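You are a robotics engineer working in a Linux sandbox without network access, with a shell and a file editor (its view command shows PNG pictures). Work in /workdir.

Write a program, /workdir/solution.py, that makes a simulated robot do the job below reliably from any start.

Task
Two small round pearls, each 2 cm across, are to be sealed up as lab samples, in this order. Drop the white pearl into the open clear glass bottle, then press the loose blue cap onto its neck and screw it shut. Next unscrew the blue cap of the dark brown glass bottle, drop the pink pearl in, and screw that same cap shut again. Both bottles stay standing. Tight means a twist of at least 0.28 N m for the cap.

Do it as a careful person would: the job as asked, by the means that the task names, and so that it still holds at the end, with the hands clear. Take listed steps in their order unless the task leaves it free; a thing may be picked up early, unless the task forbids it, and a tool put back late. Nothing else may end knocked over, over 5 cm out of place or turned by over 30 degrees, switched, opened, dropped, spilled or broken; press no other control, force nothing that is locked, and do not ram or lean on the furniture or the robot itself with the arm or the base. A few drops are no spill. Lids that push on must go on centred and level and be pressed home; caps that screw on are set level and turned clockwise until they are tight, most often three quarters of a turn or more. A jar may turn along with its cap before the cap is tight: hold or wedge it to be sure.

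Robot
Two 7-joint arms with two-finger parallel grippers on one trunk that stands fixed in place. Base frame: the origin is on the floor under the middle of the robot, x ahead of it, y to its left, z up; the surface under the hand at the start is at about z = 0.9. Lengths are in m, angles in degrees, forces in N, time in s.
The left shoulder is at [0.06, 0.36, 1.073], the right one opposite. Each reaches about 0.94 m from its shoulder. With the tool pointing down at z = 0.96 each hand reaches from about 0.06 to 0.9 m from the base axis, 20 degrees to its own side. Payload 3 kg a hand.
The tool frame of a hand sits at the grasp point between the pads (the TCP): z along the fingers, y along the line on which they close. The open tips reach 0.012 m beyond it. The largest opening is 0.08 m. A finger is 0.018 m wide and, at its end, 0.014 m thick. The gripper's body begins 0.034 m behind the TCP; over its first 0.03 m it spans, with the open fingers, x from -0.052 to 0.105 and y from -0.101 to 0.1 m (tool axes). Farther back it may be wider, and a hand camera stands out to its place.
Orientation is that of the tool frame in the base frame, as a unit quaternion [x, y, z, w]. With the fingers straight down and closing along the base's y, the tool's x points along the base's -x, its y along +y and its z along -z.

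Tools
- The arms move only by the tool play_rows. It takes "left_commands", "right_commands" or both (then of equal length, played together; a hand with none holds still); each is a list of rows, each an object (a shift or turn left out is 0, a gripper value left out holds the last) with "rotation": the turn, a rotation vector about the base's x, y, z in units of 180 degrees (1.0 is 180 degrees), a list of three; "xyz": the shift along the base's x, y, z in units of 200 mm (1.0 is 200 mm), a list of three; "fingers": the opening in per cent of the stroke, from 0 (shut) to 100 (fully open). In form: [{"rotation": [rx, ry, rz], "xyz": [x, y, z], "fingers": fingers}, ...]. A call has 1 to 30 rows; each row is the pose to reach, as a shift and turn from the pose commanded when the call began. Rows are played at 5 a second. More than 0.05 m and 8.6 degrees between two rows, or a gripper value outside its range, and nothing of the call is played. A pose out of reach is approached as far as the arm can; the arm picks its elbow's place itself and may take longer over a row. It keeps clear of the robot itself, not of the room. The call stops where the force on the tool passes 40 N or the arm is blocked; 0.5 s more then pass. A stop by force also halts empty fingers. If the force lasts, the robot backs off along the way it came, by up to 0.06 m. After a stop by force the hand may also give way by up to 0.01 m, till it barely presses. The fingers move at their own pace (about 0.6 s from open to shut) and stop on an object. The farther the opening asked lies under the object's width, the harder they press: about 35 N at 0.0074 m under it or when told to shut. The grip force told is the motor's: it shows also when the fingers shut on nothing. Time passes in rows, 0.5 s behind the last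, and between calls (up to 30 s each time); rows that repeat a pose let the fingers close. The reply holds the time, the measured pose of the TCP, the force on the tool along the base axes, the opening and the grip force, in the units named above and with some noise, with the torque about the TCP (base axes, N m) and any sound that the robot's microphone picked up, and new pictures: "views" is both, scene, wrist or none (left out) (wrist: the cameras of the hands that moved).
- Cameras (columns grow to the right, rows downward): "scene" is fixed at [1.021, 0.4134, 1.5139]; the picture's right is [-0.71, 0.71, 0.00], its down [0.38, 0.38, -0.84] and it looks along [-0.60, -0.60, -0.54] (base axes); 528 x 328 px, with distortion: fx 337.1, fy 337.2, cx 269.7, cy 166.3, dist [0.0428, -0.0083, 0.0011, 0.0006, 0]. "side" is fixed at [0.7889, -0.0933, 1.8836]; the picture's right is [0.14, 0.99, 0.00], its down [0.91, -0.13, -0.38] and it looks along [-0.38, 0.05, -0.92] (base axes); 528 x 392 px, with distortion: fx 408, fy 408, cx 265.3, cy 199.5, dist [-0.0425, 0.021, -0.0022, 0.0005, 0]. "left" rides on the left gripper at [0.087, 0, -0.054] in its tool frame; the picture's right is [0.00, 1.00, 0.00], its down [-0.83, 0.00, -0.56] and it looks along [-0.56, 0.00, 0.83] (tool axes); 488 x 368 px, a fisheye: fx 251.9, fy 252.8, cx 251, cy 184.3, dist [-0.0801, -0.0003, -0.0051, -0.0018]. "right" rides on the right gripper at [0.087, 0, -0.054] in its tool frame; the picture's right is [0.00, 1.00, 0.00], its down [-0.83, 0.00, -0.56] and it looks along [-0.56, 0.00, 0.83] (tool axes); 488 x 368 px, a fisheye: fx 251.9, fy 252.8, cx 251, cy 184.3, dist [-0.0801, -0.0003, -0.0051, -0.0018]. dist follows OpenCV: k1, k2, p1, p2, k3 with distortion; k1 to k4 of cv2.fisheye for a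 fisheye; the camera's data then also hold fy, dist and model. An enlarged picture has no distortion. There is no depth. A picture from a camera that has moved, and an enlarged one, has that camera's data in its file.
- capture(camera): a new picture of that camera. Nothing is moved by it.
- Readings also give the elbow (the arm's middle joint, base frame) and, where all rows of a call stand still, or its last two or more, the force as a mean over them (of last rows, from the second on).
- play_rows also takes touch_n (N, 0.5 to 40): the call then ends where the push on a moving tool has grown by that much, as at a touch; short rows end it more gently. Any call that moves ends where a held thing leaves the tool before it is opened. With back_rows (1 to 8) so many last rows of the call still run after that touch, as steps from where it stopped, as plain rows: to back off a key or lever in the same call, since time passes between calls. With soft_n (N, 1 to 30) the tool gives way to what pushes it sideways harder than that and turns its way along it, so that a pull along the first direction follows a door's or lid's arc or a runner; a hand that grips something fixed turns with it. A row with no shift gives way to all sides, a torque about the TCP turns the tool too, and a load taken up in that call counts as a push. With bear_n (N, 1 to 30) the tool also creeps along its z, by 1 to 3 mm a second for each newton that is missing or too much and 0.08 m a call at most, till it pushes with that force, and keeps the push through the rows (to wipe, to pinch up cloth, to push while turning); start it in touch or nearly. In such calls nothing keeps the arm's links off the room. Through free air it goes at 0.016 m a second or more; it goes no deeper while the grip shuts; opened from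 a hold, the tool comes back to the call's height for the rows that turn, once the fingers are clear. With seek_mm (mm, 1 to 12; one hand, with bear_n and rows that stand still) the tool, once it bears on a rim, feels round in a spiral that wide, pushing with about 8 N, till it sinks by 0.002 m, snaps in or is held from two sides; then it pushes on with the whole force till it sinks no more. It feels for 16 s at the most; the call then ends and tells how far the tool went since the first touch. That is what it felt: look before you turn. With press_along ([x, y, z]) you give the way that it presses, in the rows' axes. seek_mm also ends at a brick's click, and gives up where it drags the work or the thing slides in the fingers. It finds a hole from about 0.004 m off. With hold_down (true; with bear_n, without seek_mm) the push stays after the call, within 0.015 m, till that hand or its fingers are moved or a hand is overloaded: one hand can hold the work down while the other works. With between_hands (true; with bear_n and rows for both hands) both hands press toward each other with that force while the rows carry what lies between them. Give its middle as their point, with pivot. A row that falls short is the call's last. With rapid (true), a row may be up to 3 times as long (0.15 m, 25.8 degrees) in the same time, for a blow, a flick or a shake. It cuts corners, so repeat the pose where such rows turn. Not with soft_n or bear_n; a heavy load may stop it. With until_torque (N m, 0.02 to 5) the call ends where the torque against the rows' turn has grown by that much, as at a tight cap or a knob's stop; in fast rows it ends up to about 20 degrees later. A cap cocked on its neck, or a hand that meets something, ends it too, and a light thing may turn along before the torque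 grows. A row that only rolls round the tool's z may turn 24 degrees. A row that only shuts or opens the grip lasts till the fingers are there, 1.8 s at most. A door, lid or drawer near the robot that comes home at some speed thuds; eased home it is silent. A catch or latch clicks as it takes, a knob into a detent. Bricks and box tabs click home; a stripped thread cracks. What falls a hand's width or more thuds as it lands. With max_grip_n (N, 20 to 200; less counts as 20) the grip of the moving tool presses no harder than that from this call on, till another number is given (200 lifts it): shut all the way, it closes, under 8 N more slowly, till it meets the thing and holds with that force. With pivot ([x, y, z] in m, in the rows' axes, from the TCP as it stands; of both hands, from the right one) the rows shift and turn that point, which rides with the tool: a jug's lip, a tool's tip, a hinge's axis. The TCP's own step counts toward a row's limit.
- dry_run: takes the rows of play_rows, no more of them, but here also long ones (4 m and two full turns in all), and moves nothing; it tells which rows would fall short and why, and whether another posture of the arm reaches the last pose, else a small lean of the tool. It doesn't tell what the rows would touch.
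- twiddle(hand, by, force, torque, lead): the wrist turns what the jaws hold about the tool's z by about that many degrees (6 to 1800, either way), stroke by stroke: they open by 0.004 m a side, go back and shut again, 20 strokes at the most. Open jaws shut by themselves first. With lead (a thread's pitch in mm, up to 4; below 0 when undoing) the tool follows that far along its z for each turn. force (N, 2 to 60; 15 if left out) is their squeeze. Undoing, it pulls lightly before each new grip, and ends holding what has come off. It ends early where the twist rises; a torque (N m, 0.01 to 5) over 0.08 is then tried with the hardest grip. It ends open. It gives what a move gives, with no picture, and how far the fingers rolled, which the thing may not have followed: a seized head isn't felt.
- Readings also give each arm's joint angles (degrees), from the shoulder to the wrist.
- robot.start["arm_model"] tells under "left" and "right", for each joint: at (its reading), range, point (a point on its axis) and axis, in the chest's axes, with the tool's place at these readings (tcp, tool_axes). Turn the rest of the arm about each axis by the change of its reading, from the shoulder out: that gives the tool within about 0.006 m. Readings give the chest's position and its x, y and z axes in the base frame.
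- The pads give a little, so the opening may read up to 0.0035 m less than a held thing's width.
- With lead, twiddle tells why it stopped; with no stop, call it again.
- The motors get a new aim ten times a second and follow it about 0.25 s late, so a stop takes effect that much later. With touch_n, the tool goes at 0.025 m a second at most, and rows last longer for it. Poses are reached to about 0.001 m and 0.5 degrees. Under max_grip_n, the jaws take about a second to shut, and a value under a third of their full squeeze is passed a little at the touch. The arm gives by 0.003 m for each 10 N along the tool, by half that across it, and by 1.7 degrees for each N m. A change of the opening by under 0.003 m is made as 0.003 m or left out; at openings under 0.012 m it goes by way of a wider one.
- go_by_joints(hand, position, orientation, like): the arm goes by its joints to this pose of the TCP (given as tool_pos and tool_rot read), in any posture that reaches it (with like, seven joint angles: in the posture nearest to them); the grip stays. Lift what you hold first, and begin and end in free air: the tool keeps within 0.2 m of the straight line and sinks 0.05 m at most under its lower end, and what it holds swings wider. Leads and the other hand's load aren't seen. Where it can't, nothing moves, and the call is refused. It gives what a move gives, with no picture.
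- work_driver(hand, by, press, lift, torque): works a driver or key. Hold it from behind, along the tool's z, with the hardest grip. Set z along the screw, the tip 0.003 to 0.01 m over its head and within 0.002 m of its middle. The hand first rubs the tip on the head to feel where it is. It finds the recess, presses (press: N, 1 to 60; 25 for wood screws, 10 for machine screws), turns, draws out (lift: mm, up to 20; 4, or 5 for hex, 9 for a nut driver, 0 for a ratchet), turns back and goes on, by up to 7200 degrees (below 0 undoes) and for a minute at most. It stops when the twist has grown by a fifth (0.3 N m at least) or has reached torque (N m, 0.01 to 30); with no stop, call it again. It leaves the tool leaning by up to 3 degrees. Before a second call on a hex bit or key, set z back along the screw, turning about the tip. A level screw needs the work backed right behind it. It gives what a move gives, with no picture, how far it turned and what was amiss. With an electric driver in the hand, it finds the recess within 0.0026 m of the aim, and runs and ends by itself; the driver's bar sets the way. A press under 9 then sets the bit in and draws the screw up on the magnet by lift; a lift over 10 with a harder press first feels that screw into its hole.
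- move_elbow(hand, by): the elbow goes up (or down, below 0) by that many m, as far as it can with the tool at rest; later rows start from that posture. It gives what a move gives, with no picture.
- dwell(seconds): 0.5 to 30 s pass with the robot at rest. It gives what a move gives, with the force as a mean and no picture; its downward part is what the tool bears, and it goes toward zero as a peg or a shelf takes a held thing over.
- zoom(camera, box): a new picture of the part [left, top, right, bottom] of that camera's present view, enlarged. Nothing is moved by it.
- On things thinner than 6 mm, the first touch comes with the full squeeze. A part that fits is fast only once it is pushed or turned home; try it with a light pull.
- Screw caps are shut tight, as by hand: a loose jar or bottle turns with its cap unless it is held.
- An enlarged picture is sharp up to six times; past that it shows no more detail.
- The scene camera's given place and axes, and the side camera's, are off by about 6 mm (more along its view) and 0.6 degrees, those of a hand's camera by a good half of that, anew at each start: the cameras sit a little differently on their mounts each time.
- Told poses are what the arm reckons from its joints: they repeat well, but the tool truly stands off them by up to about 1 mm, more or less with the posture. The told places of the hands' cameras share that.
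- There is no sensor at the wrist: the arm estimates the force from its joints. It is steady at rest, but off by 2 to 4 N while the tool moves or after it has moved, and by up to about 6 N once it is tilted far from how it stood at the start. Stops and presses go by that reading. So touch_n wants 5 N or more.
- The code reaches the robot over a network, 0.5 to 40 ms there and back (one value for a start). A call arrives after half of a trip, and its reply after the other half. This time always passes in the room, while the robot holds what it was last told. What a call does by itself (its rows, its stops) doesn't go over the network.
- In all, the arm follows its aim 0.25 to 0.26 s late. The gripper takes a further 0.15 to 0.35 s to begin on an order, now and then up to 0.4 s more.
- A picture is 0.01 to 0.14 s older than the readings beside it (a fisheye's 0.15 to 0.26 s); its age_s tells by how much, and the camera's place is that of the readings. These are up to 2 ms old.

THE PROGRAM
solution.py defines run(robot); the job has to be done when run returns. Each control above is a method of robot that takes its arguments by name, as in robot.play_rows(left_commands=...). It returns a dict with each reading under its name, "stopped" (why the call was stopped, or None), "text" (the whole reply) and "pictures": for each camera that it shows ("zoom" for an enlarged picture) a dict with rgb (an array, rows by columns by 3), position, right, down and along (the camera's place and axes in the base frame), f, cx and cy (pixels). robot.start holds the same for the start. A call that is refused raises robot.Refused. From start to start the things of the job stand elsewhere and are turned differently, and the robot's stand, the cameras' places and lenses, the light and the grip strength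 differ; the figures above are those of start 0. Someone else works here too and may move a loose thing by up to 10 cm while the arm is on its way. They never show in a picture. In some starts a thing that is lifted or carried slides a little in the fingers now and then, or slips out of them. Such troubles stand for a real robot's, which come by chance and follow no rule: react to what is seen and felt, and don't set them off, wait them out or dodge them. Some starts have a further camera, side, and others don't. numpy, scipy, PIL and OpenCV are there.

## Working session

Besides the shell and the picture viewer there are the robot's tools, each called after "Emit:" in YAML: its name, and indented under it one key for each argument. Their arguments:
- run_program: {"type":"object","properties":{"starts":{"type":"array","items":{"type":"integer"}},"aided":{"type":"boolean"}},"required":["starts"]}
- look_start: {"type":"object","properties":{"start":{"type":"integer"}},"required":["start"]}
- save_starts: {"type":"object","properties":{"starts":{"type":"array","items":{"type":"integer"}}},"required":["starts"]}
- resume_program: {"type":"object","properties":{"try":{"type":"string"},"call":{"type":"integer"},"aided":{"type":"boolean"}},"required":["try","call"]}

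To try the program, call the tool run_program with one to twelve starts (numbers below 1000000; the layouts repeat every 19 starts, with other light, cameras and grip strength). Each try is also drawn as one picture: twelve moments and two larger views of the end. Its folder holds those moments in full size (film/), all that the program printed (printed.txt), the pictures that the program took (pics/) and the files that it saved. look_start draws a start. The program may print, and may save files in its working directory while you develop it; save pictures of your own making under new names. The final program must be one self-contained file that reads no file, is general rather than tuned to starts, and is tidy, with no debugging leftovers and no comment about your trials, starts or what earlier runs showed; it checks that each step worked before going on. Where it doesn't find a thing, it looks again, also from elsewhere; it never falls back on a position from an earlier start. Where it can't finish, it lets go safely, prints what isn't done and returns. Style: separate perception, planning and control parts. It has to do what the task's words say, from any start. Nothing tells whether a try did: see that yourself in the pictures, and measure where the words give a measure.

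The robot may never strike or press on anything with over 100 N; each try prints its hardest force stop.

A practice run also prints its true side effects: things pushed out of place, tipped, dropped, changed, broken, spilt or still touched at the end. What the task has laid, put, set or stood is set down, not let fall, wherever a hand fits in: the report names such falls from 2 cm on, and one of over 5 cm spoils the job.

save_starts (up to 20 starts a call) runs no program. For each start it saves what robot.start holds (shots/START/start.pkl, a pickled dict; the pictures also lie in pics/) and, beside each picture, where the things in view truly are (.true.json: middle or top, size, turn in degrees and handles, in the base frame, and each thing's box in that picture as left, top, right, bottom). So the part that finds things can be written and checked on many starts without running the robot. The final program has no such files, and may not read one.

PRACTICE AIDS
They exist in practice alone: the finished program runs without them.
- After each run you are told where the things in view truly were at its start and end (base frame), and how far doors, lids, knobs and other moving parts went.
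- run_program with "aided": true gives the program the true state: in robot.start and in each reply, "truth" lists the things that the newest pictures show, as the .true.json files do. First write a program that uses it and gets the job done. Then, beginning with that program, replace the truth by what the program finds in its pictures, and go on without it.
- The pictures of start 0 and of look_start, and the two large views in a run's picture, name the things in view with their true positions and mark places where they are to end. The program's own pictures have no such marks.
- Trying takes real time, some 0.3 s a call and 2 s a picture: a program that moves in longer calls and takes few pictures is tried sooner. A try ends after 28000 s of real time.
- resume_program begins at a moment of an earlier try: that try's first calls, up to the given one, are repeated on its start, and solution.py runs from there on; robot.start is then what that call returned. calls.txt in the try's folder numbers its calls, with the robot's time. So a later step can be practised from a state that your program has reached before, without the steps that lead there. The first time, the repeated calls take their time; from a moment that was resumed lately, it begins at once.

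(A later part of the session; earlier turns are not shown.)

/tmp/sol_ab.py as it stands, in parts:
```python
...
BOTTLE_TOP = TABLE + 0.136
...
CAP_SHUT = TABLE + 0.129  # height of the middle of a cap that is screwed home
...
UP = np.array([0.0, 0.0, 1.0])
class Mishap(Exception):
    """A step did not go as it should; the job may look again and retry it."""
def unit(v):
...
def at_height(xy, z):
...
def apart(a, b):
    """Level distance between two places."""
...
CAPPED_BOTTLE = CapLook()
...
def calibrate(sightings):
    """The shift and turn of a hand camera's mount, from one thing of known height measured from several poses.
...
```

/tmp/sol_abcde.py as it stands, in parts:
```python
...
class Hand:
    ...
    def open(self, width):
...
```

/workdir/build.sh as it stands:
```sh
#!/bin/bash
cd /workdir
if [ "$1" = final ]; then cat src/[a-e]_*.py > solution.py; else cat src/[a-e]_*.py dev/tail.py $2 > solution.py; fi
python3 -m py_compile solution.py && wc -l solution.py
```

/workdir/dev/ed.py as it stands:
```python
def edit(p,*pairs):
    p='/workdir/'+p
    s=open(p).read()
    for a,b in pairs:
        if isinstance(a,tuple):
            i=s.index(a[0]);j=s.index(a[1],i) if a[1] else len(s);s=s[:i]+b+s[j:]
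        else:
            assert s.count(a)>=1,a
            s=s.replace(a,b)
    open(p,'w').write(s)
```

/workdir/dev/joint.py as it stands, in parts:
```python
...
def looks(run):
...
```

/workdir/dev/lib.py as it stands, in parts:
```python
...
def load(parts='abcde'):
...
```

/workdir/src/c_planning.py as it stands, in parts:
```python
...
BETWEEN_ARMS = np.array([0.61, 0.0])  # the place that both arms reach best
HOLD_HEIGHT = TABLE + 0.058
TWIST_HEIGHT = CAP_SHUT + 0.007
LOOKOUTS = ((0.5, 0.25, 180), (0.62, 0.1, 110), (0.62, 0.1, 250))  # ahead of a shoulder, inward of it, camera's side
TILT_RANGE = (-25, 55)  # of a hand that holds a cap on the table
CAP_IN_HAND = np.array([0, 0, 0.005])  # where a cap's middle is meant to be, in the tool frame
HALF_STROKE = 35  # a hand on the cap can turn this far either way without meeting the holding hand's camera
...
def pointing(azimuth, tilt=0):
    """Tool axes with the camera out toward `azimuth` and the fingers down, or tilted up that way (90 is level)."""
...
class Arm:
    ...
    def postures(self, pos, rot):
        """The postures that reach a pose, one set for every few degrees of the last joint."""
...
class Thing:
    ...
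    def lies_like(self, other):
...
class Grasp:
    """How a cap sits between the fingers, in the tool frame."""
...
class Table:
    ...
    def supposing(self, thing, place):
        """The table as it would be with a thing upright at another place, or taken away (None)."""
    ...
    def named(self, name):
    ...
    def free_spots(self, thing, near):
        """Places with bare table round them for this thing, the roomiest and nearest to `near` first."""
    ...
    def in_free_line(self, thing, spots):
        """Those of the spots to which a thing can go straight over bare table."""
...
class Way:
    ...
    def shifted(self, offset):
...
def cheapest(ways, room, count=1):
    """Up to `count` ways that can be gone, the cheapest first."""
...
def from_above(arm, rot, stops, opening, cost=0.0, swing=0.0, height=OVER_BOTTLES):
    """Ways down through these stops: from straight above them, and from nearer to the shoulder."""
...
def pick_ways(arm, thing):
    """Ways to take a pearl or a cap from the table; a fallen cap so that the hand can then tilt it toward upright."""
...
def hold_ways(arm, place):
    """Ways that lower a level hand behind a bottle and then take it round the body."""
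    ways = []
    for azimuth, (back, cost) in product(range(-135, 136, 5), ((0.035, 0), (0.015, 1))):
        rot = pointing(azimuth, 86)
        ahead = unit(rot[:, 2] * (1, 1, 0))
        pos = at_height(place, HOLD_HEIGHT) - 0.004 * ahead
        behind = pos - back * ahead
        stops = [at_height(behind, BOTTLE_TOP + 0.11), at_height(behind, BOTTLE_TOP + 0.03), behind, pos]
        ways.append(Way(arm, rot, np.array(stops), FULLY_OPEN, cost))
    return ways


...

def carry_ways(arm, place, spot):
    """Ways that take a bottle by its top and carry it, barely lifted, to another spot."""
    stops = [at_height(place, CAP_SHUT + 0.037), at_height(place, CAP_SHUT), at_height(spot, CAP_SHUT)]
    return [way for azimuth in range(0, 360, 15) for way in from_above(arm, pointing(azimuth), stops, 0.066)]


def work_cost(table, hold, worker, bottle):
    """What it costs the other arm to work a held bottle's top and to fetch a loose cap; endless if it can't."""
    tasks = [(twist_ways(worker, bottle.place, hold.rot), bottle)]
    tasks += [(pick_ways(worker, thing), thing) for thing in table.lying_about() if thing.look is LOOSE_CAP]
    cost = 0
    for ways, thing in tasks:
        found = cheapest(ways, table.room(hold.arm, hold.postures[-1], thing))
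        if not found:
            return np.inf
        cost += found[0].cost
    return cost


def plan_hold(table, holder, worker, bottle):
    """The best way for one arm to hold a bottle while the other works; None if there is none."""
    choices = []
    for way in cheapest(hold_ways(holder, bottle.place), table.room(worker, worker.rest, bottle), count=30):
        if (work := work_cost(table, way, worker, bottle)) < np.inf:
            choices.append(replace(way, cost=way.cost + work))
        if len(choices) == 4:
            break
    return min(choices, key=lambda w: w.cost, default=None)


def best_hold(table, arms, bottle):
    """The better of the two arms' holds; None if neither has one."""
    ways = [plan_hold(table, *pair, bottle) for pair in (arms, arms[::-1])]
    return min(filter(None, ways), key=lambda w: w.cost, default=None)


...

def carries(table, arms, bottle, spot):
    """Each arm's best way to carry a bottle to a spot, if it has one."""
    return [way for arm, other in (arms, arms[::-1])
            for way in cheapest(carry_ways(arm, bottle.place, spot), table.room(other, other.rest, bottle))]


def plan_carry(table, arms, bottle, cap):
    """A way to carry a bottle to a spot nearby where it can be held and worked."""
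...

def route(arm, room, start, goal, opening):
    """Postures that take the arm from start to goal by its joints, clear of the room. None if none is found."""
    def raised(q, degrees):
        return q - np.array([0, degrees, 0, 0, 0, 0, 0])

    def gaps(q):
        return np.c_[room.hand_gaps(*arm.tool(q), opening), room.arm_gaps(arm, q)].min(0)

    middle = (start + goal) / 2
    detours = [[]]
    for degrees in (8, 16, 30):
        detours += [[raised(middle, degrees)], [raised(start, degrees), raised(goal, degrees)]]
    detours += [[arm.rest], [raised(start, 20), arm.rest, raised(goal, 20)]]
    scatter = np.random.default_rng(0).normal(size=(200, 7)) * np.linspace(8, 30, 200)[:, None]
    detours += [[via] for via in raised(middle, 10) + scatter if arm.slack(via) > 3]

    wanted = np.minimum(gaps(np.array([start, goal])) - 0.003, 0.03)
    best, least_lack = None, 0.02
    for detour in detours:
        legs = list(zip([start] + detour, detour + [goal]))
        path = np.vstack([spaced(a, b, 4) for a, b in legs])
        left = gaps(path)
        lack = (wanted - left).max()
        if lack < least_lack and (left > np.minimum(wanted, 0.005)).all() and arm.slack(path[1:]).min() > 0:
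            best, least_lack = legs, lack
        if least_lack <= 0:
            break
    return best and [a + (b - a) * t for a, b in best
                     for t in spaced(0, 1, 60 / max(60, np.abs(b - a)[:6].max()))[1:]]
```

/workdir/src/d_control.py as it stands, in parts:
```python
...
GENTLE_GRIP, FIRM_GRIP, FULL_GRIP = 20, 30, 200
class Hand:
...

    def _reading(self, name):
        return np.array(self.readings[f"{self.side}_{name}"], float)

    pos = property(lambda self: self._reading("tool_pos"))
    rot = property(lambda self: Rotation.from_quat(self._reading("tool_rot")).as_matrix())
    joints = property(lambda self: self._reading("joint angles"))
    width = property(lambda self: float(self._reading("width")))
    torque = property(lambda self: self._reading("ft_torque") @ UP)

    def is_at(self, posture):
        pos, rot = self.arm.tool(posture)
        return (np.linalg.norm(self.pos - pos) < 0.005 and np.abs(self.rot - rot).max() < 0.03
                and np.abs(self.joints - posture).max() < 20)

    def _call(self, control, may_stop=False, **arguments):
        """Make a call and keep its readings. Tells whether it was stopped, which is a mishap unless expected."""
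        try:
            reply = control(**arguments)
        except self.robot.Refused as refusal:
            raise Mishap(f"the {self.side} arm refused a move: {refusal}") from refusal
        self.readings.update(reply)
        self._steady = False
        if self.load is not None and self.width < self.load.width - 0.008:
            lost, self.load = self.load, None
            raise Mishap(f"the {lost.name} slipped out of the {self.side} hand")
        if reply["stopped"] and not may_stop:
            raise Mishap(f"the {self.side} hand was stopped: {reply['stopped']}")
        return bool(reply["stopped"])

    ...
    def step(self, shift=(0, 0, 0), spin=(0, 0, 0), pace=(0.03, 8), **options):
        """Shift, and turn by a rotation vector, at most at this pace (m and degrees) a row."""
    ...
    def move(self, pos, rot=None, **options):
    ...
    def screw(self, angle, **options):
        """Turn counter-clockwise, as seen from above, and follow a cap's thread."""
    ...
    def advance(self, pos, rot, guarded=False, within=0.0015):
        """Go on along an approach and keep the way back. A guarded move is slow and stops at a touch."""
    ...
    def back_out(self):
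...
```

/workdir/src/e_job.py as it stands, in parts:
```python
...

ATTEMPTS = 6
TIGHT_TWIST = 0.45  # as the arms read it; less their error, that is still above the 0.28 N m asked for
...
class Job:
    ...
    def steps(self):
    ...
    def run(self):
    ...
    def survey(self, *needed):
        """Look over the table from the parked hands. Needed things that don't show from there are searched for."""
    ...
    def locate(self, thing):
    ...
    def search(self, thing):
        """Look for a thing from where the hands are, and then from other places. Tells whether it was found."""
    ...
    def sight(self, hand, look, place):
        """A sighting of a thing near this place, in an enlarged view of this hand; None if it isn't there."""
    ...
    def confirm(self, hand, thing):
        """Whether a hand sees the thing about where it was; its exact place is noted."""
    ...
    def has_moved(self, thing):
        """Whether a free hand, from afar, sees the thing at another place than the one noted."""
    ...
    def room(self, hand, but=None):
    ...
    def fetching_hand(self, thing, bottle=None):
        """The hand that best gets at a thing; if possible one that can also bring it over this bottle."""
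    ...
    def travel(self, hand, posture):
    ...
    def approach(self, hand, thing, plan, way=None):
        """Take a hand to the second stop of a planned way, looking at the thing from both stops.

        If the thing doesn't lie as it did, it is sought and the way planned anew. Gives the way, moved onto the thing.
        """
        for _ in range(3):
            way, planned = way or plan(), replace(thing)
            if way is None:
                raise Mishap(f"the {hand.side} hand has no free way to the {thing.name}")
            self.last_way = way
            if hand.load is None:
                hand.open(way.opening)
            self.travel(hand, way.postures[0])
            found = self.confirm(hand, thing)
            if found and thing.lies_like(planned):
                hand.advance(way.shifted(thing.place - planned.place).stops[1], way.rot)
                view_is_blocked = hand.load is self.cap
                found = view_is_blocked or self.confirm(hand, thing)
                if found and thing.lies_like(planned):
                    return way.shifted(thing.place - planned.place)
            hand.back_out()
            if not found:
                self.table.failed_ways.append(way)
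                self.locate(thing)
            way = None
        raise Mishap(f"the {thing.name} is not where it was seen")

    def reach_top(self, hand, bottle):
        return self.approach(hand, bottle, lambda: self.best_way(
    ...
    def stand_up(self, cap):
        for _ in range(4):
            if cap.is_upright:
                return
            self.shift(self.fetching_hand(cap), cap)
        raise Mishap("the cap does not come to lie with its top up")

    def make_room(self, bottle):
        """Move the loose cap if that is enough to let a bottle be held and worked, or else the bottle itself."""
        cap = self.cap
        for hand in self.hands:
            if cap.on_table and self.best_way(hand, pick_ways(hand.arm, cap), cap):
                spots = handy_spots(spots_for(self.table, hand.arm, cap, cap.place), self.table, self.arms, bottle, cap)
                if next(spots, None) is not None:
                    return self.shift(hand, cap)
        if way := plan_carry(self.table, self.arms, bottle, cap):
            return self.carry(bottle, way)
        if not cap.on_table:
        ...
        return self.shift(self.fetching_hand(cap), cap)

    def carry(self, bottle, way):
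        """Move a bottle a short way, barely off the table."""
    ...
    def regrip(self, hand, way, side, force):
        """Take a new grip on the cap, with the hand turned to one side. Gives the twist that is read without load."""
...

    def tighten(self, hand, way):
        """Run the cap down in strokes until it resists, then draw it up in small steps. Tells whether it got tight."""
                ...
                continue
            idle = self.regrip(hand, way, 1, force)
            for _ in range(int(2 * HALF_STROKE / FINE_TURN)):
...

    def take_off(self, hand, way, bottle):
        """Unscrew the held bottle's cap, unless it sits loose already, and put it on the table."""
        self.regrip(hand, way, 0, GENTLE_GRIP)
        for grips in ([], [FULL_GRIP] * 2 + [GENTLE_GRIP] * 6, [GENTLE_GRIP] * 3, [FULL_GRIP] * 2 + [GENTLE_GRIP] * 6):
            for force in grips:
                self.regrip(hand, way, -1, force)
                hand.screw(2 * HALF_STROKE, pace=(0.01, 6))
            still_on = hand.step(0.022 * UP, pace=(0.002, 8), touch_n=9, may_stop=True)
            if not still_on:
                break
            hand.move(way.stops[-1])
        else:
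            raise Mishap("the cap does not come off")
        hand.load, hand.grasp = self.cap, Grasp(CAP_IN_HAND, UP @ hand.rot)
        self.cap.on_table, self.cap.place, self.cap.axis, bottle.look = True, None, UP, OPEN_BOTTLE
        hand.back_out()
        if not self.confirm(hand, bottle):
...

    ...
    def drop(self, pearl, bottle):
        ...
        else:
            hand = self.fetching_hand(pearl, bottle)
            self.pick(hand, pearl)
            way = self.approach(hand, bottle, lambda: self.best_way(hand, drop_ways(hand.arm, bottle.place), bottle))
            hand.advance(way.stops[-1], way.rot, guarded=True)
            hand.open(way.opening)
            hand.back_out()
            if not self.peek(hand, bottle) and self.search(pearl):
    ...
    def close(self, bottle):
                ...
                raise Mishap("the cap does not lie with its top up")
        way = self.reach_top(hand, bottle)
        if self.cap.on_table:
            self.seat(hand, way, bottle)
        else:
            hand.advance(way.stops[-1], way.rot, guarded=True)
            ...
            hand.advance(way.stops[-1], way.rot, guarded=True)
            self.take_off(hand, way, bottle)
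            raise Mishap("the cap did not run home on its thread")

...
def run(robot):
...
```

```bash
cd /workdir && awk -F'[][ ]' '($2>=243 && $2<=248) || ($2>=388 && $2<=400)' runs/027_start50/log.txt | cut -c1-230; python3 - <<'E'
import pickle
S=pickle.load(open('/workdir/runs/027_start50/looks.pkl','rb'))
print([s for s in S['seen'] if 396<=s[0]<=404 and s[1]=='cap'])
E
```

```text
[243 355s] pl l [0.6093, 0.144, 1.0362] yaw -100.0 F [0.6, -0.7, -0.8] Tz -0.21 -0.04 w 0.0598 g 0.0      
[244 357s] pl l [0.6094, 0.144, 1.0361] yaw -100.0 F [0.6, -0.6, -0.7] Tz -0.23 -0.05 w 0.0469 g 19.2 in [1 0 1] t0 y137   {'max_grip_n': 20}   
[244 357s] << regrip idle -0.08 [('cap', [0.61, 0.145, 1.035], 137.0, 0), ('lab', [0.61, 0.144, 0.97], 9.0, 0)]
[245 360s] pl l [0.6096, 0.1436, 1.0373] yaw -30.0 F [1.2, -1.5, -0.3] Tz -0.07 -0.03 w 0.0469 g 18.8 in [1 0 0] t0 y-153      
[246 362s] pl l [0.6097, 0.1441, 1.0593] yaw -29.9 F [2.0, -0.1, -0.7] Tz -0.16 0.03 w 0.0453 g 13.2 in [ 0  0 24] t0 y-154   {'touch_n': 9}   
[247 363s] pl l [0.609, 0.1433, 1.0652] yaw -29.9 F [0.5, 0.0, -1.3] Tz -0.08 0.09 w 0.0306 g 0.6     STOP stopped in row 1 (left hand): the held thing left the tool; the commanded pose is now the measured one 
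[247 363s] PRINT Trying to unscrew the brown bottle's cap: the cap slipped out of the left hand.
[247 363s] >> let_go
[248 364s] pl l [0.6094, 0.1432, 1.0651] yaw -29.9 F [0.6, 0.9, -1.2] Tz -0.11 0.11 w 0.0426 g 0.0      
[388 566s] pl r [0.609, 0.1443, 1.0355] yaw 154.6 F [-0.9, 0.1, 0.9] Tz -0.13 0.1 w 0.0596 g 0.0      
[389 568s] pl r [0.6091, 0.1447, 1.0359] yaw 155.0 F [0.0, -0.3, 2.0] Tz -0.12 0.04 w 0.0469 g 19.7 in [2 0 1] t0 y-59   {'max_grip_n': 20}   
[389 568s] << regrip idle 0.12 [('cap', [0.611, 0.144, 1.035], -59.0, 0), ('lab', [0.611, 0.144, 0.97], 18.0, 0)]
[390 572s] pl r [0.6098, 0.1439, 1.0363] yaw -135.0 F [-1.7, -1.0, 1.1] Tz -0.15 -0.02 w 0.0469 g 19.6 in [2 0 0] t0 y11      
[391 574s] pl r [0.6098, 0.1444, 1.0585] yaw -135.0 F [0.6, -0.6, 0.1] Tz -0.19 -0.12 w 0.0469 g 19.4 in [1 0 1] t0 y11   {'touch_n': 9}   
[392 575s] pl r [0.609, 0.1444, 1.0654] yaw -135.0 F [0.7, 0.1, -0.8] Tz -0.2 -0.03 w 0.0469 g 19.9 in [1 0 0] t0 y11      
[393 576s] pl r [0.6094, 0.1439, 1.117] yaw -135.0 F [0.0, -0.6, -0.4] Tz -0.25 0.06 w 0.0469 g 19.6 in [2 0 1] t0 y11      
[395 577s] see mouth exp [0.6097 0.1444] range 0.16 [0.609  0.1427] dz 2.1 sh 0.87  true [0.611, 0.144, 0.97] tilt 0 ERR [-2.  -1.3]
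[395 577s] >> put_down right
[396 577s] inhand True [ 0.5 -0.2  0.1] tilt -0.7 true [1.3 0.7 0.6] tilt 0
[397 581s] go r [0.6293, -0.0196, 1.116] yaw 120.2 F [0.3, -0.1, 0.2] Tz -0.24 -0.1 w 0.0469 g 19.8 in [2 0 0] t0 y-94 q [29, 19, 2, 86, 0, 75, -89]     
[398 583s] pl r [0.63, -0.02, 0.987] yaw 119.6 F [0.4, 0.5, -0.3] Tz -0.23 0.01 w 0.0271 g 0.0    thud, thud, thud STOP stopped in row 5 (right hand): the held thing left the tool; the commanded pose is now the measured one 
[398 583s] PRINT Trying to unscrew the brown bottle's cap: the cap slipped out of the right hand.
[398 583s] >> let_go
[399 584s] pl r [0.63, -0.0201, 0.9875] yaw 119.6 F [1.5, -0.3, -0.1] Tz -0.23 0.04 w 0.0398 g 0.1      
[400 586s] pl r [0.6292, -0.0197, 1.1154] yaw 119.6 F [0.4, -0.8, -2.0] Tz -0.36 -0.09 w 0.0398 g 0.1      
[(396, 'cap', [0.611, 0.144, 1.116], 0, 11.0), (396, 'cap', [0.546, -0.226, 1.029], 0, -160.0), (397, 'cap', [0.63, -0.021, 1.116], 0, -94.0), (397, 'cap', [0.546, -0.226, 1.029], 0, -160.0), (398, 'cap', [0.546, -0.226, 1.029], 0, -160.0), (399, 'cap', [0.546, -0.226, 1.029], 0, -160.0), (400, 'cap', [0.546, -0.226, 1.029], 0, -160.0), (401, 'cap', [0.546, -0.226, 1.029], 0, -160.0), (402, 'cap', [0.546, -0.226, 1.029], 0, -160.0), (403, 'cap', [0.546, -0.226, 1.029], 0, -160.0), (404, 'cap', [0.546, -0.226, 1.029], 0, -160.0)]
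```

```bash
cd /workdir && cp -r src old/src_v5 && cd dev && PYTHONPATH=. python3 - <<'E'
from ed import edit
edit('src/c_planning.py',
("TWIST_HEIGHT = CAP_SHUT + 0.007\n","TWIST_HEIGHT = CAP_SHUT + 0.011  # the cap's upper edge stays well within the pads, where it can't catch on them\n"),
("CAP_IN_HAND = np.array([0, 0, 0.005])","CAP_IN_HAND = np.array([0, 0, 0.007])"),
("""        behind = pos - back * ahead
        stops = [at_height(behind, BOTTLE_TOP + 0.11), at_height(behind, BOTTLE_TOP + 0.03), behind, pos]
""","""        behind = pos - back * ahead
        stops = [at_height(pos - 0.035 * ahead, BOTTLE_TOP + 0.11), at_height(behind, BOTTLE_TOP + 0.03), behind, pos]
"""),
(("def carry_ways(","def work_cost("),'''def carry_ways(arm, bottle, spot):
    """Ways that take a bottle by its cap or its neck and carry it, barely lifted, to another spot."""
    height = CAP_SHUT + (CAP_IN_HAND[2] if bottle.look is CAPPED_BOTTLE else 0)
    stops = [at_height(bottle.place, CAP_SHUT + 0.037), at_height(bottle.place, height), at_height(spot, height)]
    return [way for azimuth in range(0, 360, 15) for way in from_above(arm, pointing(azimuth), stops, 0.066)]


def least_costly(ways):
    return min(filter(None, ways), key=lambda way: way.cost, default=None)


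def for_either_arm(table, arms, thing, ways):
    """The best of the ways to a thing that `ways` gives for an arm, with the other one parked; None if there is none."""
    return least_costly(way for arm, other in (arms, arms[::-1])
                        for way in cheapest(ways(arm), table.room(other, other.rest, thing)))


def best_pick(table, arms, thing):
    return for_either_arm(table, arms, thing, lambda arm: pick_ways(arm, thing))


def best_carry(table, arms, bottle, spot):
    return for_either_arm(table, arms, bottle, lambda arm: carry_ways(arm, bottle, spot))


'''),
("""    return min(choices, key=lambda w: w.cost, default=None)


def best_hold""","""    return least_costly(choices)


def best_hold"""),
("""    ways = [plan_hold(table, *pair, bottle) for pair in (arms, arms[::-1])]
    return min(filter(None, ways), key=lambda w: w.cost, default=None)
""","""    return least_costly(plan_hold(table, *pair, bottle) for pair in (arms, arms[::-1]))
"""),
(("def carries(","def route("),'''def plan_carry(table, arms, bottle, near, plan_next):
    """A way to carry a bottle to a free spot near a place, such that `plan_next` finds a way on the table after that."""
    spots = [spot for spot in table.free_spots(bottle, near) if apart(spot, bottle.place) > 0.025]
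    choices = []
    for spot in table.in_free_line(bottle, spots)[:24]:
        way = best_carry(table, arms, bottle, spot)
        if way and (then := plan_next(table.supposing(bottle, spot))):
            choices.append(replace(way, cost=way.cost + then.cost + 20 * apart(spot, bottle.place)))
        if len(choices) == 4:
            break
    return least_costly(choices)


def plan_carry_to_hold(table, arms, bottle, cap):
    """A way to carry a bottle to where it can be held and worked; if need be, once the loose cap is moved too."""
    def hold(after):
        return best_hold(after, arms, after.named(bottle.name))

    near = (bottle.place + BETWEEN_ARMS) / 2
    way = plan_carry(table, arms, bottle, near, hold)
    if way is None and cap.on_table:
        way = plan_carry(table, arms, bottle, near, lambda after: hold(after.supposing(cap, None)))
    return way


def plan_carry_off(table, arms, bottle, thing):
    """A way to carry a bottle just so far from a thing that this can be picked up."""
    near = bottle.place + 0.03 * unit(bottle.place - thing.place)
    return plan_carry(table, arms, bottle, near, lambda after: best_pick(after, arms, thing))


def plan_return(table, arms, bottle, home):
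    """A way to carry a bottle back to where it stood, or if need be to a spot a little short of that."""
    spots = [home + short * unit(bottle.place - home) for short in (0, 0.01, 0.02, 0.03)]
    return next(filter(None, (best_carry(table, arms, bottle, spot) for spot in table.in_free_line(bottle, spots))), None)


'''))
edit('src/d_control.py',
("""    torque = property(""","""    squeeze = property(lambda self: float(self._reading("grasp_force")))
    torque = property("""),
("if self.load is not None and self.width < self.load.width - 0.008:","if self.load is not None and (self.width < self.load.width - 0.008 or self.squeeze < 3):"))
edit('src/e_job.py',
("ATTEMPTS = 6","ATTEMPTS = 10"),
(("            found = self.confirm(hand, thing)\n            if found and thing.lies_like(planned):\n                hand.advance","        raise Mishap(f\"the {thing.name} is not where it was seen\")\n\n    def reach_top"),
'''            if not self.confirm(hand, thing) and not self.has_moved(thing):
                self.travel(hand, way.postures[0])
            if thing.lies_like(planned):
                hand.advance(way.shifted(thing.place - planned.place).stops[1], way.rot)
                view_is_blocked = hand.load is self.cap
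                found = view_is_blocked or self.confirm(hand, thing)
                if found and thing.lies_like(planned):
                    return way.shifted(thing.place - planned.place)
                hand.back_out()
                if not found:
                    self.table.failed_ways.append(way)
                    self.locate(thing)
            way = None
'''),
("""    def make_room(self, bottle):""",'''    def lay_bare(self, thing):
        """If neither hand gets at a pearl or the loose cap, carry the nearer bottle a little away from it."""
        if best_pick(self.table, self.arms, thing) is None:
            bottle = min((self.clear, self.brown), key=lambda b: apart(b.place, thing.place))
            way = plan_carry_off(self.table, self.arms, bottle, thing)
            if way is None:
                raise Mishap(f"neither hand gets at the {thing.name}")
            self.carry(bottle, way)

    def make_room(self, bottle):'''),
("plan_carry(self.table, self.arms, bottle, cap)","plan_carry_to_hold(self.table, self.arms, bottle, cap)"),
("""        for _ in range(4):
            if cap.is_upright:
""","""        for _ in range(4):
            self.lay_bare(cap)
            if cap.is_upright:
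"""),
("""            hand = self.fetching_hand(pearl, bottle)
""","""            self.lay_bare(pearl)
            hand = self.fetching_hand(pearl, bottle)
"""),
(("    def tighten(","            idle = self.regrip(hand, way, 1, force)"),'''    def run_down(self, hand, way, force):
        """Turn the cap clockwise by one stroke. Tells whether it resisted before the stroke's end."""
        self.regrip(hand, way, 1, force)
        return hand.screw(-2 * HALF_STROKE, pace=(0.01, 4), until_torque=0.35, may_stop=True)

    def tighten(self, hand, way):
        """Run the cap down in strokes until it resists, then draw it up in small steps. Tells whether it got tight."""
        force = FIRM_GRIP
        for stroke in range(12):
            if not self.run_down(hand, way, GENTLE_GRIP if stroke < 4 else FIRM_GRIP):
                continue
'''),
(("    def take_off(","        hand.load, hand.grasp = self.cap, Grasp(CAP_IN_HAND, UP @ hand.rot)"),'''    def take_off(self, hand, way, bottle):
        """From above the held bottle, unscrew its cap and put it on the table.

        A cap that sits loose may be caught at the thread's start, so it is first turned on a little.
        """
        seen = self.sight(hand, CAPPED_BOTTLE, bottle.place)
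        hand.advance(way.stops[-1], way.rot, guarded=True)
        if seen is None or seen.rise > CAPPED_BOTTLE.loose_rise / 2:
            self.run_down(hand, way, GENTLE_GRIP)
        for force in [FULL_GRIP] * 2 + [GENTLE_GRIP] * 6:
            self.regrip(hand, way, -1, force)
            hand.screw(2 * HALF_STROKE, pace=(0.01, 6))
        if hand.step(0.022 * UP, pace=(0.002, 8), touch_n=9, may_stop=True):
            hand.move(way.stops[-1])
            raise Mishap("the cap did not come off")
'''),
("""            hand.advance(way.stops[-1], way.rot, guarded=True)
            self.take_off(hand, way, bottle)
            raise Mishap("the cap did not run""","""            self.take_off(hand, way, bottle)
            raise Mishap("the cap did not run"""),
("""            way = self.reach_top(hand, bottle)
            hand.advance(way.stops[-1], way.rot, guarded=True)
            self.take_off(hand, way, bottle)
""","""            self.take_off(hand, self.reach_top(hand, bottle), bottle)
"""))
E
cd .. && ./build.sh && awk 'length>120' src/*.py; grep -n "def close" -A32 src/e_job.py; grep -h "see capped" runs/027_start5[0-5]/log.txt runs/027_start3*/log.txt | grep 'range 0.1[0-4]' | sed 's/.*range/range/' | awk '{z=$0; sub(/.*true \[/,"",z); split(z,a,/[],]/); for(i=1;i<=NF;i++) if($i=="dz") print a[3], $(i+1), $2}' | sort | tr '\n' ';'
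```

```text
1823 solution.py
    """The best of the ways to a thing that `ways` gives for an arm, with the other one parked; None if there is none."""
    """A way to carry a bottle to a free spot near a place, such that `plan_next` finds a way on the table after that."""
    return next(filter(None, (best_carry(table, arms, bottle, spot) for spot in table.in_free_line(bottle, spots))), None)
474:    def close(self, bottle):
475-        self.survey(bottle)
476-        self.cap.on_table = bottle.look is OPEN_BOTTLE
477-        if self.cap.on_table:
478-            if self.cap.place is None:
479-                self.locate(self.cap)
480-            self.stand_up(self.cap)
481-        hand = self.hold(bottle)
482-        if self.cap.on_table:
483-            self.pick(hand, self.cap)
484-            if not self.cap.is_upright:
485-                raise Mishap("the cap does not lie with its top up")
486-        way = self.reach_top(hand, bottle)
487-        if self.cap.on_table:
488-            self.seat(hand, way, bottle)
489-        else:
490-            hand.advance(way.stops[-1], way.rot, guarded=True)
491-        tight = self.tighten(hand, way)
492-        hand.open(way.opening)
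493-        hand.back_out()
494-        seen = self.sight(hand, CAPPED_BOTTLE, bottle.place)
495-        if seen is None:
496-            raise Mishap(f"the {bottle.name} does not look shut")
497-        if not tight or seen.rise > 0.003:
498-            self.take_off(hand, way, bottle)
499-            raise Mishap("the cap did not run home on its thread")
500-
501-    def uncap(self, bottle):
502-        self.survey(bottle)
503-        if bottle.look is CAPPED_BOTTLE:
504-            self.cap.on_table = False
505-            hand = self.hold(bottle)
506-            self.take_off(hand, self.reach_top(hand, bottle), bottle)
 1.029 -0.0 0.12; 1.029 -0.1 0.13; 1.029 -0.2 0.13; 1.029 -0.2 0.13; 1.029 -0.2 0.13; 1.029 -0.3 0.12; 1.029 -0.3 0.13; 1.029 -0.3 0.13; 1.029 -0.4 0.12; 1.029 -1.0 0.12; 1.029 -1.3 0.13; 1.029 -1.5 0.13; 1.029 -1.5 0.13; 1.029 -1.8 0.13; 1.029 -2.2 0.13; 1.029 -2.4 0.13; 1.029 -5.0 0.13; 1.029 -5.1 0.13; 1.029 0.0 0.12; 1.029 0.0 0.13; 1.029 0.1 0.13; 1.029 0.3 0.13; 1.029 0.4 0.13; 1.029 0.8 0.13; 1.029 1.1 0.13; 1.029 2.9 0.13; 1.029 3.2 0.13; 1.029 3.4 0.13; 1.029 3.9 0.13; 1.032 2.8 0.12; 1.033 3.9 0.12; 1.033 4.4 0.12;
```

```bash
cd /workdir/dev && PYTHONPATH=. python3 - <<'E'
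from ed import edit
edit('src/c_planning.py',
('''"""The best of the ways to a thing that `ways` gives for an arm, with the other one parked; None if there is none."""''','''"""The best of the ways to a thing that `ways` gives for either arm, with the other one parked; or None."""'''),
('''"""A way to carry a bottle to a free spot near a place, such that `plan_next` finds a way on the table after that."""''','''"""A way to carry a bottle to a free spot near a place, such that `plan_next` then finds a way on the table."""'''),
('''    return next(filter(None, (best_carry(table, arms, bottle, spot) for spot in table.in_free_line(bottle, spots))), None)''','''    ways = (best_carry(table, arms, bottle, spot) for spot in table.in_free_line(bottle, spots))
    return next(filter(None, ways), None)'''))
import re,glob,numpy as np
out={}
for f in glob.glob('/workdir/runs/02[679]*/log.txt'):
    cal=0
    for l in open(f):
        if '<< calibrate' in l: cal+=1
        m=re.search(r'see capped .*range ([\d.]+) .*dz (-?[\d.]+) .*true \[.*, ([\d.]+)\]',l)
        if m and cal>=2 and float(m[1])<0.22: out.setdefault((m[3],float(m[1])>0.14),[]).append(float(m[2]))
for k in sorted(out): print(k,len(out[k]),min(out[k]),max(out[k]))
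E
cd .. && ./build.sh && grep -n "^29[0-9]" runs/027_start50/calls.txt | head -12 | cut -c1-150
```

```text
('1.029', False) 34 -1.6 0.3
('1.029', True) 91 -2.0 0.7
('1.032', False) 1 2.8 2.8
('1.032', True) 2 2.5 3.5
('1.033', False) 3 3.9 4.4
('1.033', True) 6 2.7 4.7
1824 solution.py
290:290 408.0 s play_rows
291:291 409.0 s dwell
292:292 409.0 s zoom
293:293 410.7 s play_rows
294:294 411.4 s play_rows
295:295 413.4 s play_rows
296:296 414.8 s play_rows
297:297 415.5 s play_rows
298:298 416.6 s play_rows
299:299 418.1 s play_rows
```

```bash
cd /workdir && grep '>>' runs/027_start50/log.txt | awk -F'[][ ]' '$2>=247 && $2<=300'; cat > dev/x_res.py <<'E'
def _main(robot):
    job=Job(robot)
    job.white.on_table=False; job.cap.on_table=False; job.clear.look=CAPPED_BOTTLE
    steps=job.steps()
    job.steps=lambda:[("prep",lambda:(job.survey(job.clear,job.brown,job.pink),[job.calibrate(h) for h in job.hands if not h.mount.any()]))]+steps[3:]
    job.run()
E
./build.sh dev dev/x_res.py
```

```text
[247 363s] >> let_go
[258 378s] >> uncap brown bottle
[258 378s] >> survey brown bottle
[272 380s] >> hold brown bottle
[272 380s] >> approach left brown bottle
[280 397s] >> has_moved brown bottle
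[280 397s] >> search brown bottle
[284 400s] >> approach right brown bottle
[293 411s] >> take_off right brown bottle
[293 411s] >> regrip right
[297 416s] >> regrip right
1830 solution.py
```

Emit:
resume_program:
  try: "027_start50"
  call: 258
  aided: true

```text
start 50: the program ran to its end; ended at 807 s after 294 calls; force stops 0; side effects: none; picture: runs/030_start50/film.png
truly, at the start (base frame, m): coin pearl middle [0.572, -0.054, 0.906], turned 172.0 degrees; lab bottle top [0.547, -0.226, 0.905], turned 134.0 degrees; lab bottle middle [0.547, -0.226, 0.968], turned 134.0 degrees; lab bottle middle [0.611, 0.144, 0.968], turned 8.0 degrees; coin pearl middle [0.852, 0.401, 0.906], turned 149.0 degrees; lab bottle top [0.611, 0.144, 0.905], turned 8.0 degrees; cap middle [0.611, 0.144, 1.029], turned 8.0 degrees; cap middle [0.71, -0.17, 0.913], turned 90.0 degrees
truly, at the end (base frame, m): coin pearl middle [0.547, -0.226, 0.911], turned 155.0 degrees; lab bottle top [0.546, -0.226, 0.905], turned 132.0 degrees; lab bottle middle [0.546, -0.226, 0.968], turned 132.0 degrees; lab bottle middle [0.607, 0.148, 0.968], turned 20.0 degrees; coin pearl middle [0.593, 0.143, 0.911], turned 154.0 degrees; lab bottle top [0.607, 0.148, 0.905], turned 20.0 degrees; cap middle [0.546, -0.226, 1.029], turned -160.0 degrees; cap middle [0.607, 0.148, 1.029], turned 126.0 degrees
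truly, parts that move: flat-nose pliers moving handle turns from 0 (shut) to 30 (open) degrees: 5 at the start, 5 to 5 on the way, 5 at the end; round-nose pliers moving handle turns from 0 (shut) to 30 (open) degrees: 5 at the start, 5 to 5 on the way, 5 at the end
Both pearls are sealed in their bottles.
calls 292 robot time 806.8 real 899
```

```bash
cd /workdir && cat runs/030_start50/printed.txt; grep 'PRINT\|<< regrip\|take_off\|see capped.*range 0.1[0-4]\|STOP\|inhand\|<< tighten' runs/030_start50/log.txt | cut -c1-190 | sed -n 1,60p
```

```text
Both pearls are sealed in their bottles.
calls 292 robot time 806.8 real 899
[19 391s] see capped exp [0.6123 0.1451] range 0.13 [0.6099 0.1411] dz 4.7 sh 0.97  true [0.61, 0.144, 1.033] tilt 0 ERR [-0.1 -2.9]
[22 398s] see capped exp [0.6123 0.1451] range 0.13 [0.609  0.1475] dz 4.7 sh 0.97  true [0.61, 0.144, 1.033] tilt 0 ERR [-1.   3.5]
[38 413s] see capped exp [ 0.5455 -0.2226] range 0.13 [ 0.5497 -0.2271] dz 2.2 sh 0.92  true [0.546, -0.226, 1.029] tilt 0 ERR [ 3.7 -1.1]
[41 419s] see capped exp [ 0.5455 -0.2226] range 0.13 [ 0.542  -0.2256] dz 2.1 sh 0.96  true [0.546, -0.226, 1.029] tilt 0 ERR [-4.   0.4]
[71 451s] see capped exp [0.6085 0.1444] range 0.13 [0.608  0.1442] dz -0.1 sh 1.00  true [0.608, 0.144, 1.033] tilt 0 ERR [0.  0.2]
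[71 451s] >> take_off left brown bottle
[72 451s] see capped exp [0.608  0.1442] range 0.13 [0.6081 0.1442] dz -0.0 sh 1.00  true [0.608, 0.144, 1.033] tilt 0 ERR [0.1 0.2]
[75 456s] << regrip idle -0.15 [('cap', [0.608, 0.144, 1.033], -156.0, 0), ('lab', [0.608, 0.144, 0.968], 9.0, 0)]
[79 464s] << regrip idle -0.02 [('cap', [0.608, 0.147, 1.033], -139.0, 0), ('lab', [0.608, 0.147, 0.968], 21.0, 0)]
[83 473s] << regrip idle -0.12 [('cap', [0.609, 0.147, 1.034], -139.0, 0), ('lab', [0.608, 0.147, 0.968], 22.0, 0)]
[87 481s] << regrip idle -0.15 [('cap', [0.609, 0.146, 1.034], -138.0, 1), ('lab', [0.609, 0.146, 0.968], 22.0, 0)]
[91 491s] << regrip idle -0.20 [('cap', [0.608, 0.146, 1.034], -138.0, 1), ('lab', [0.608, 0.147, 0.968], 22.0, 1)]
[95 500s] << regrip idle -0.10 [('cap', [0.608, 0.145, 1.034], -138.0, 1), ('lab', [0.608, 0.146, 0.968], 22.0, 1)]
[99 508s] << regrip idle -0.20 [('cap', [0.608, 0.145, 1.034], -139.0, 1), ('lab', [0.608, 0.146, 0.968], 22.0, 1)]
[103 518s] << regrip idle -0.08 [('cap', [0.608, 0.145, 1.034], -139.0, 1), ('lab', [0.608, 0.146, 0.969], 22.0, 1)]
[110 527s] inhand True [ 0.3  0.1 11.2] tilt -1.7 true [0.4 1.  6.8] tilt 1
[233 701s] inhand True [-2.7 -0.3 11. ] tilt 0.8 true [-2.2 -0.1  6.4] tilt 0
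[237 710s] pl l [0.6071, 0.151, 1.0412] yaw -85.4 F [2.2, 0.8, 1.2] Tz -0.06 0.03 w 0.046 g 17.0 in [-3  0  8] t0 y-158   {'bear_n': 12, 'seek_mm': 5}  STOP stopped in row 12 (left hand): it
[241 715s] << regrip idle -0.02 [('cap', [0.608, 0.148, 1.034], -158.0, 0), ('lab', [0.608, 0.148, 0.968], 21.0, 0)]
[245 725s] << regrip idle -0.05 [('cap', [0.608, 0.149, 1.033], 132.0, 0), ('lab', [0.607, 0.148, 0.968], 21.0, 0)]
[249 735s] << regrip idle 0.07 [('cap', [0.608, 0.149, 1.032], 62.0, 0), ('lab', [0.608, 0.148, 0.968], 21.0, 0)]
[253 745s] << regrip idle 0.00 [('cap', [0.608, 0.149, 1.031], -7.0, 0), ('lab', [0.607, 0.149, 0.968], 21.0, 0)]
[257 755s] << regrip idle -0.06 [('cap', [0.608, 0.148, 1.03], -77.0, 0), ('lab', [0.607, 0.148, 0.968], 21.0, 0)]
[261 767s] << regrip idle -0.01 [('cap', [0.608, 0.148, 1.03], -147.0, 0), ('lab', [0.607, 0.148, 0.968], 21.0, 0)]
[266 779s] << regrip idle -0.04 [('cap', [0.608, 0.148, 1.029], 144.0, 1), ('lab', [0.608, 0.148, 0.968], 21.0, 0)]
[267 780s] pl l [0.6066, 0.1497, 1.0402] yaw -57.9 F [-0.1, 0.6, 0.2] Tz -0.34 0.33 w 0.0458 g 26.6 in [-2  0 11] t0 y136   {'until_torque': 0.35}  STOP stopped in row 3 (left hand): the tor
[270 784s] << regrip idle -0.04 [('cap', [0.609, 0.149, 1.029], 136.0, 1), ('lab', [0.608, 0.148, 0.968], 20.0, 1)]
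[279 790s] << tighten True [('cap', [0.608, 0.149, 1.029], 125.0, 0), ('lab', [0.608, 0.149, 0.968], 19.0, 0)]
[292 807s] PRINT Both pearls are sealed in their bottles.
```

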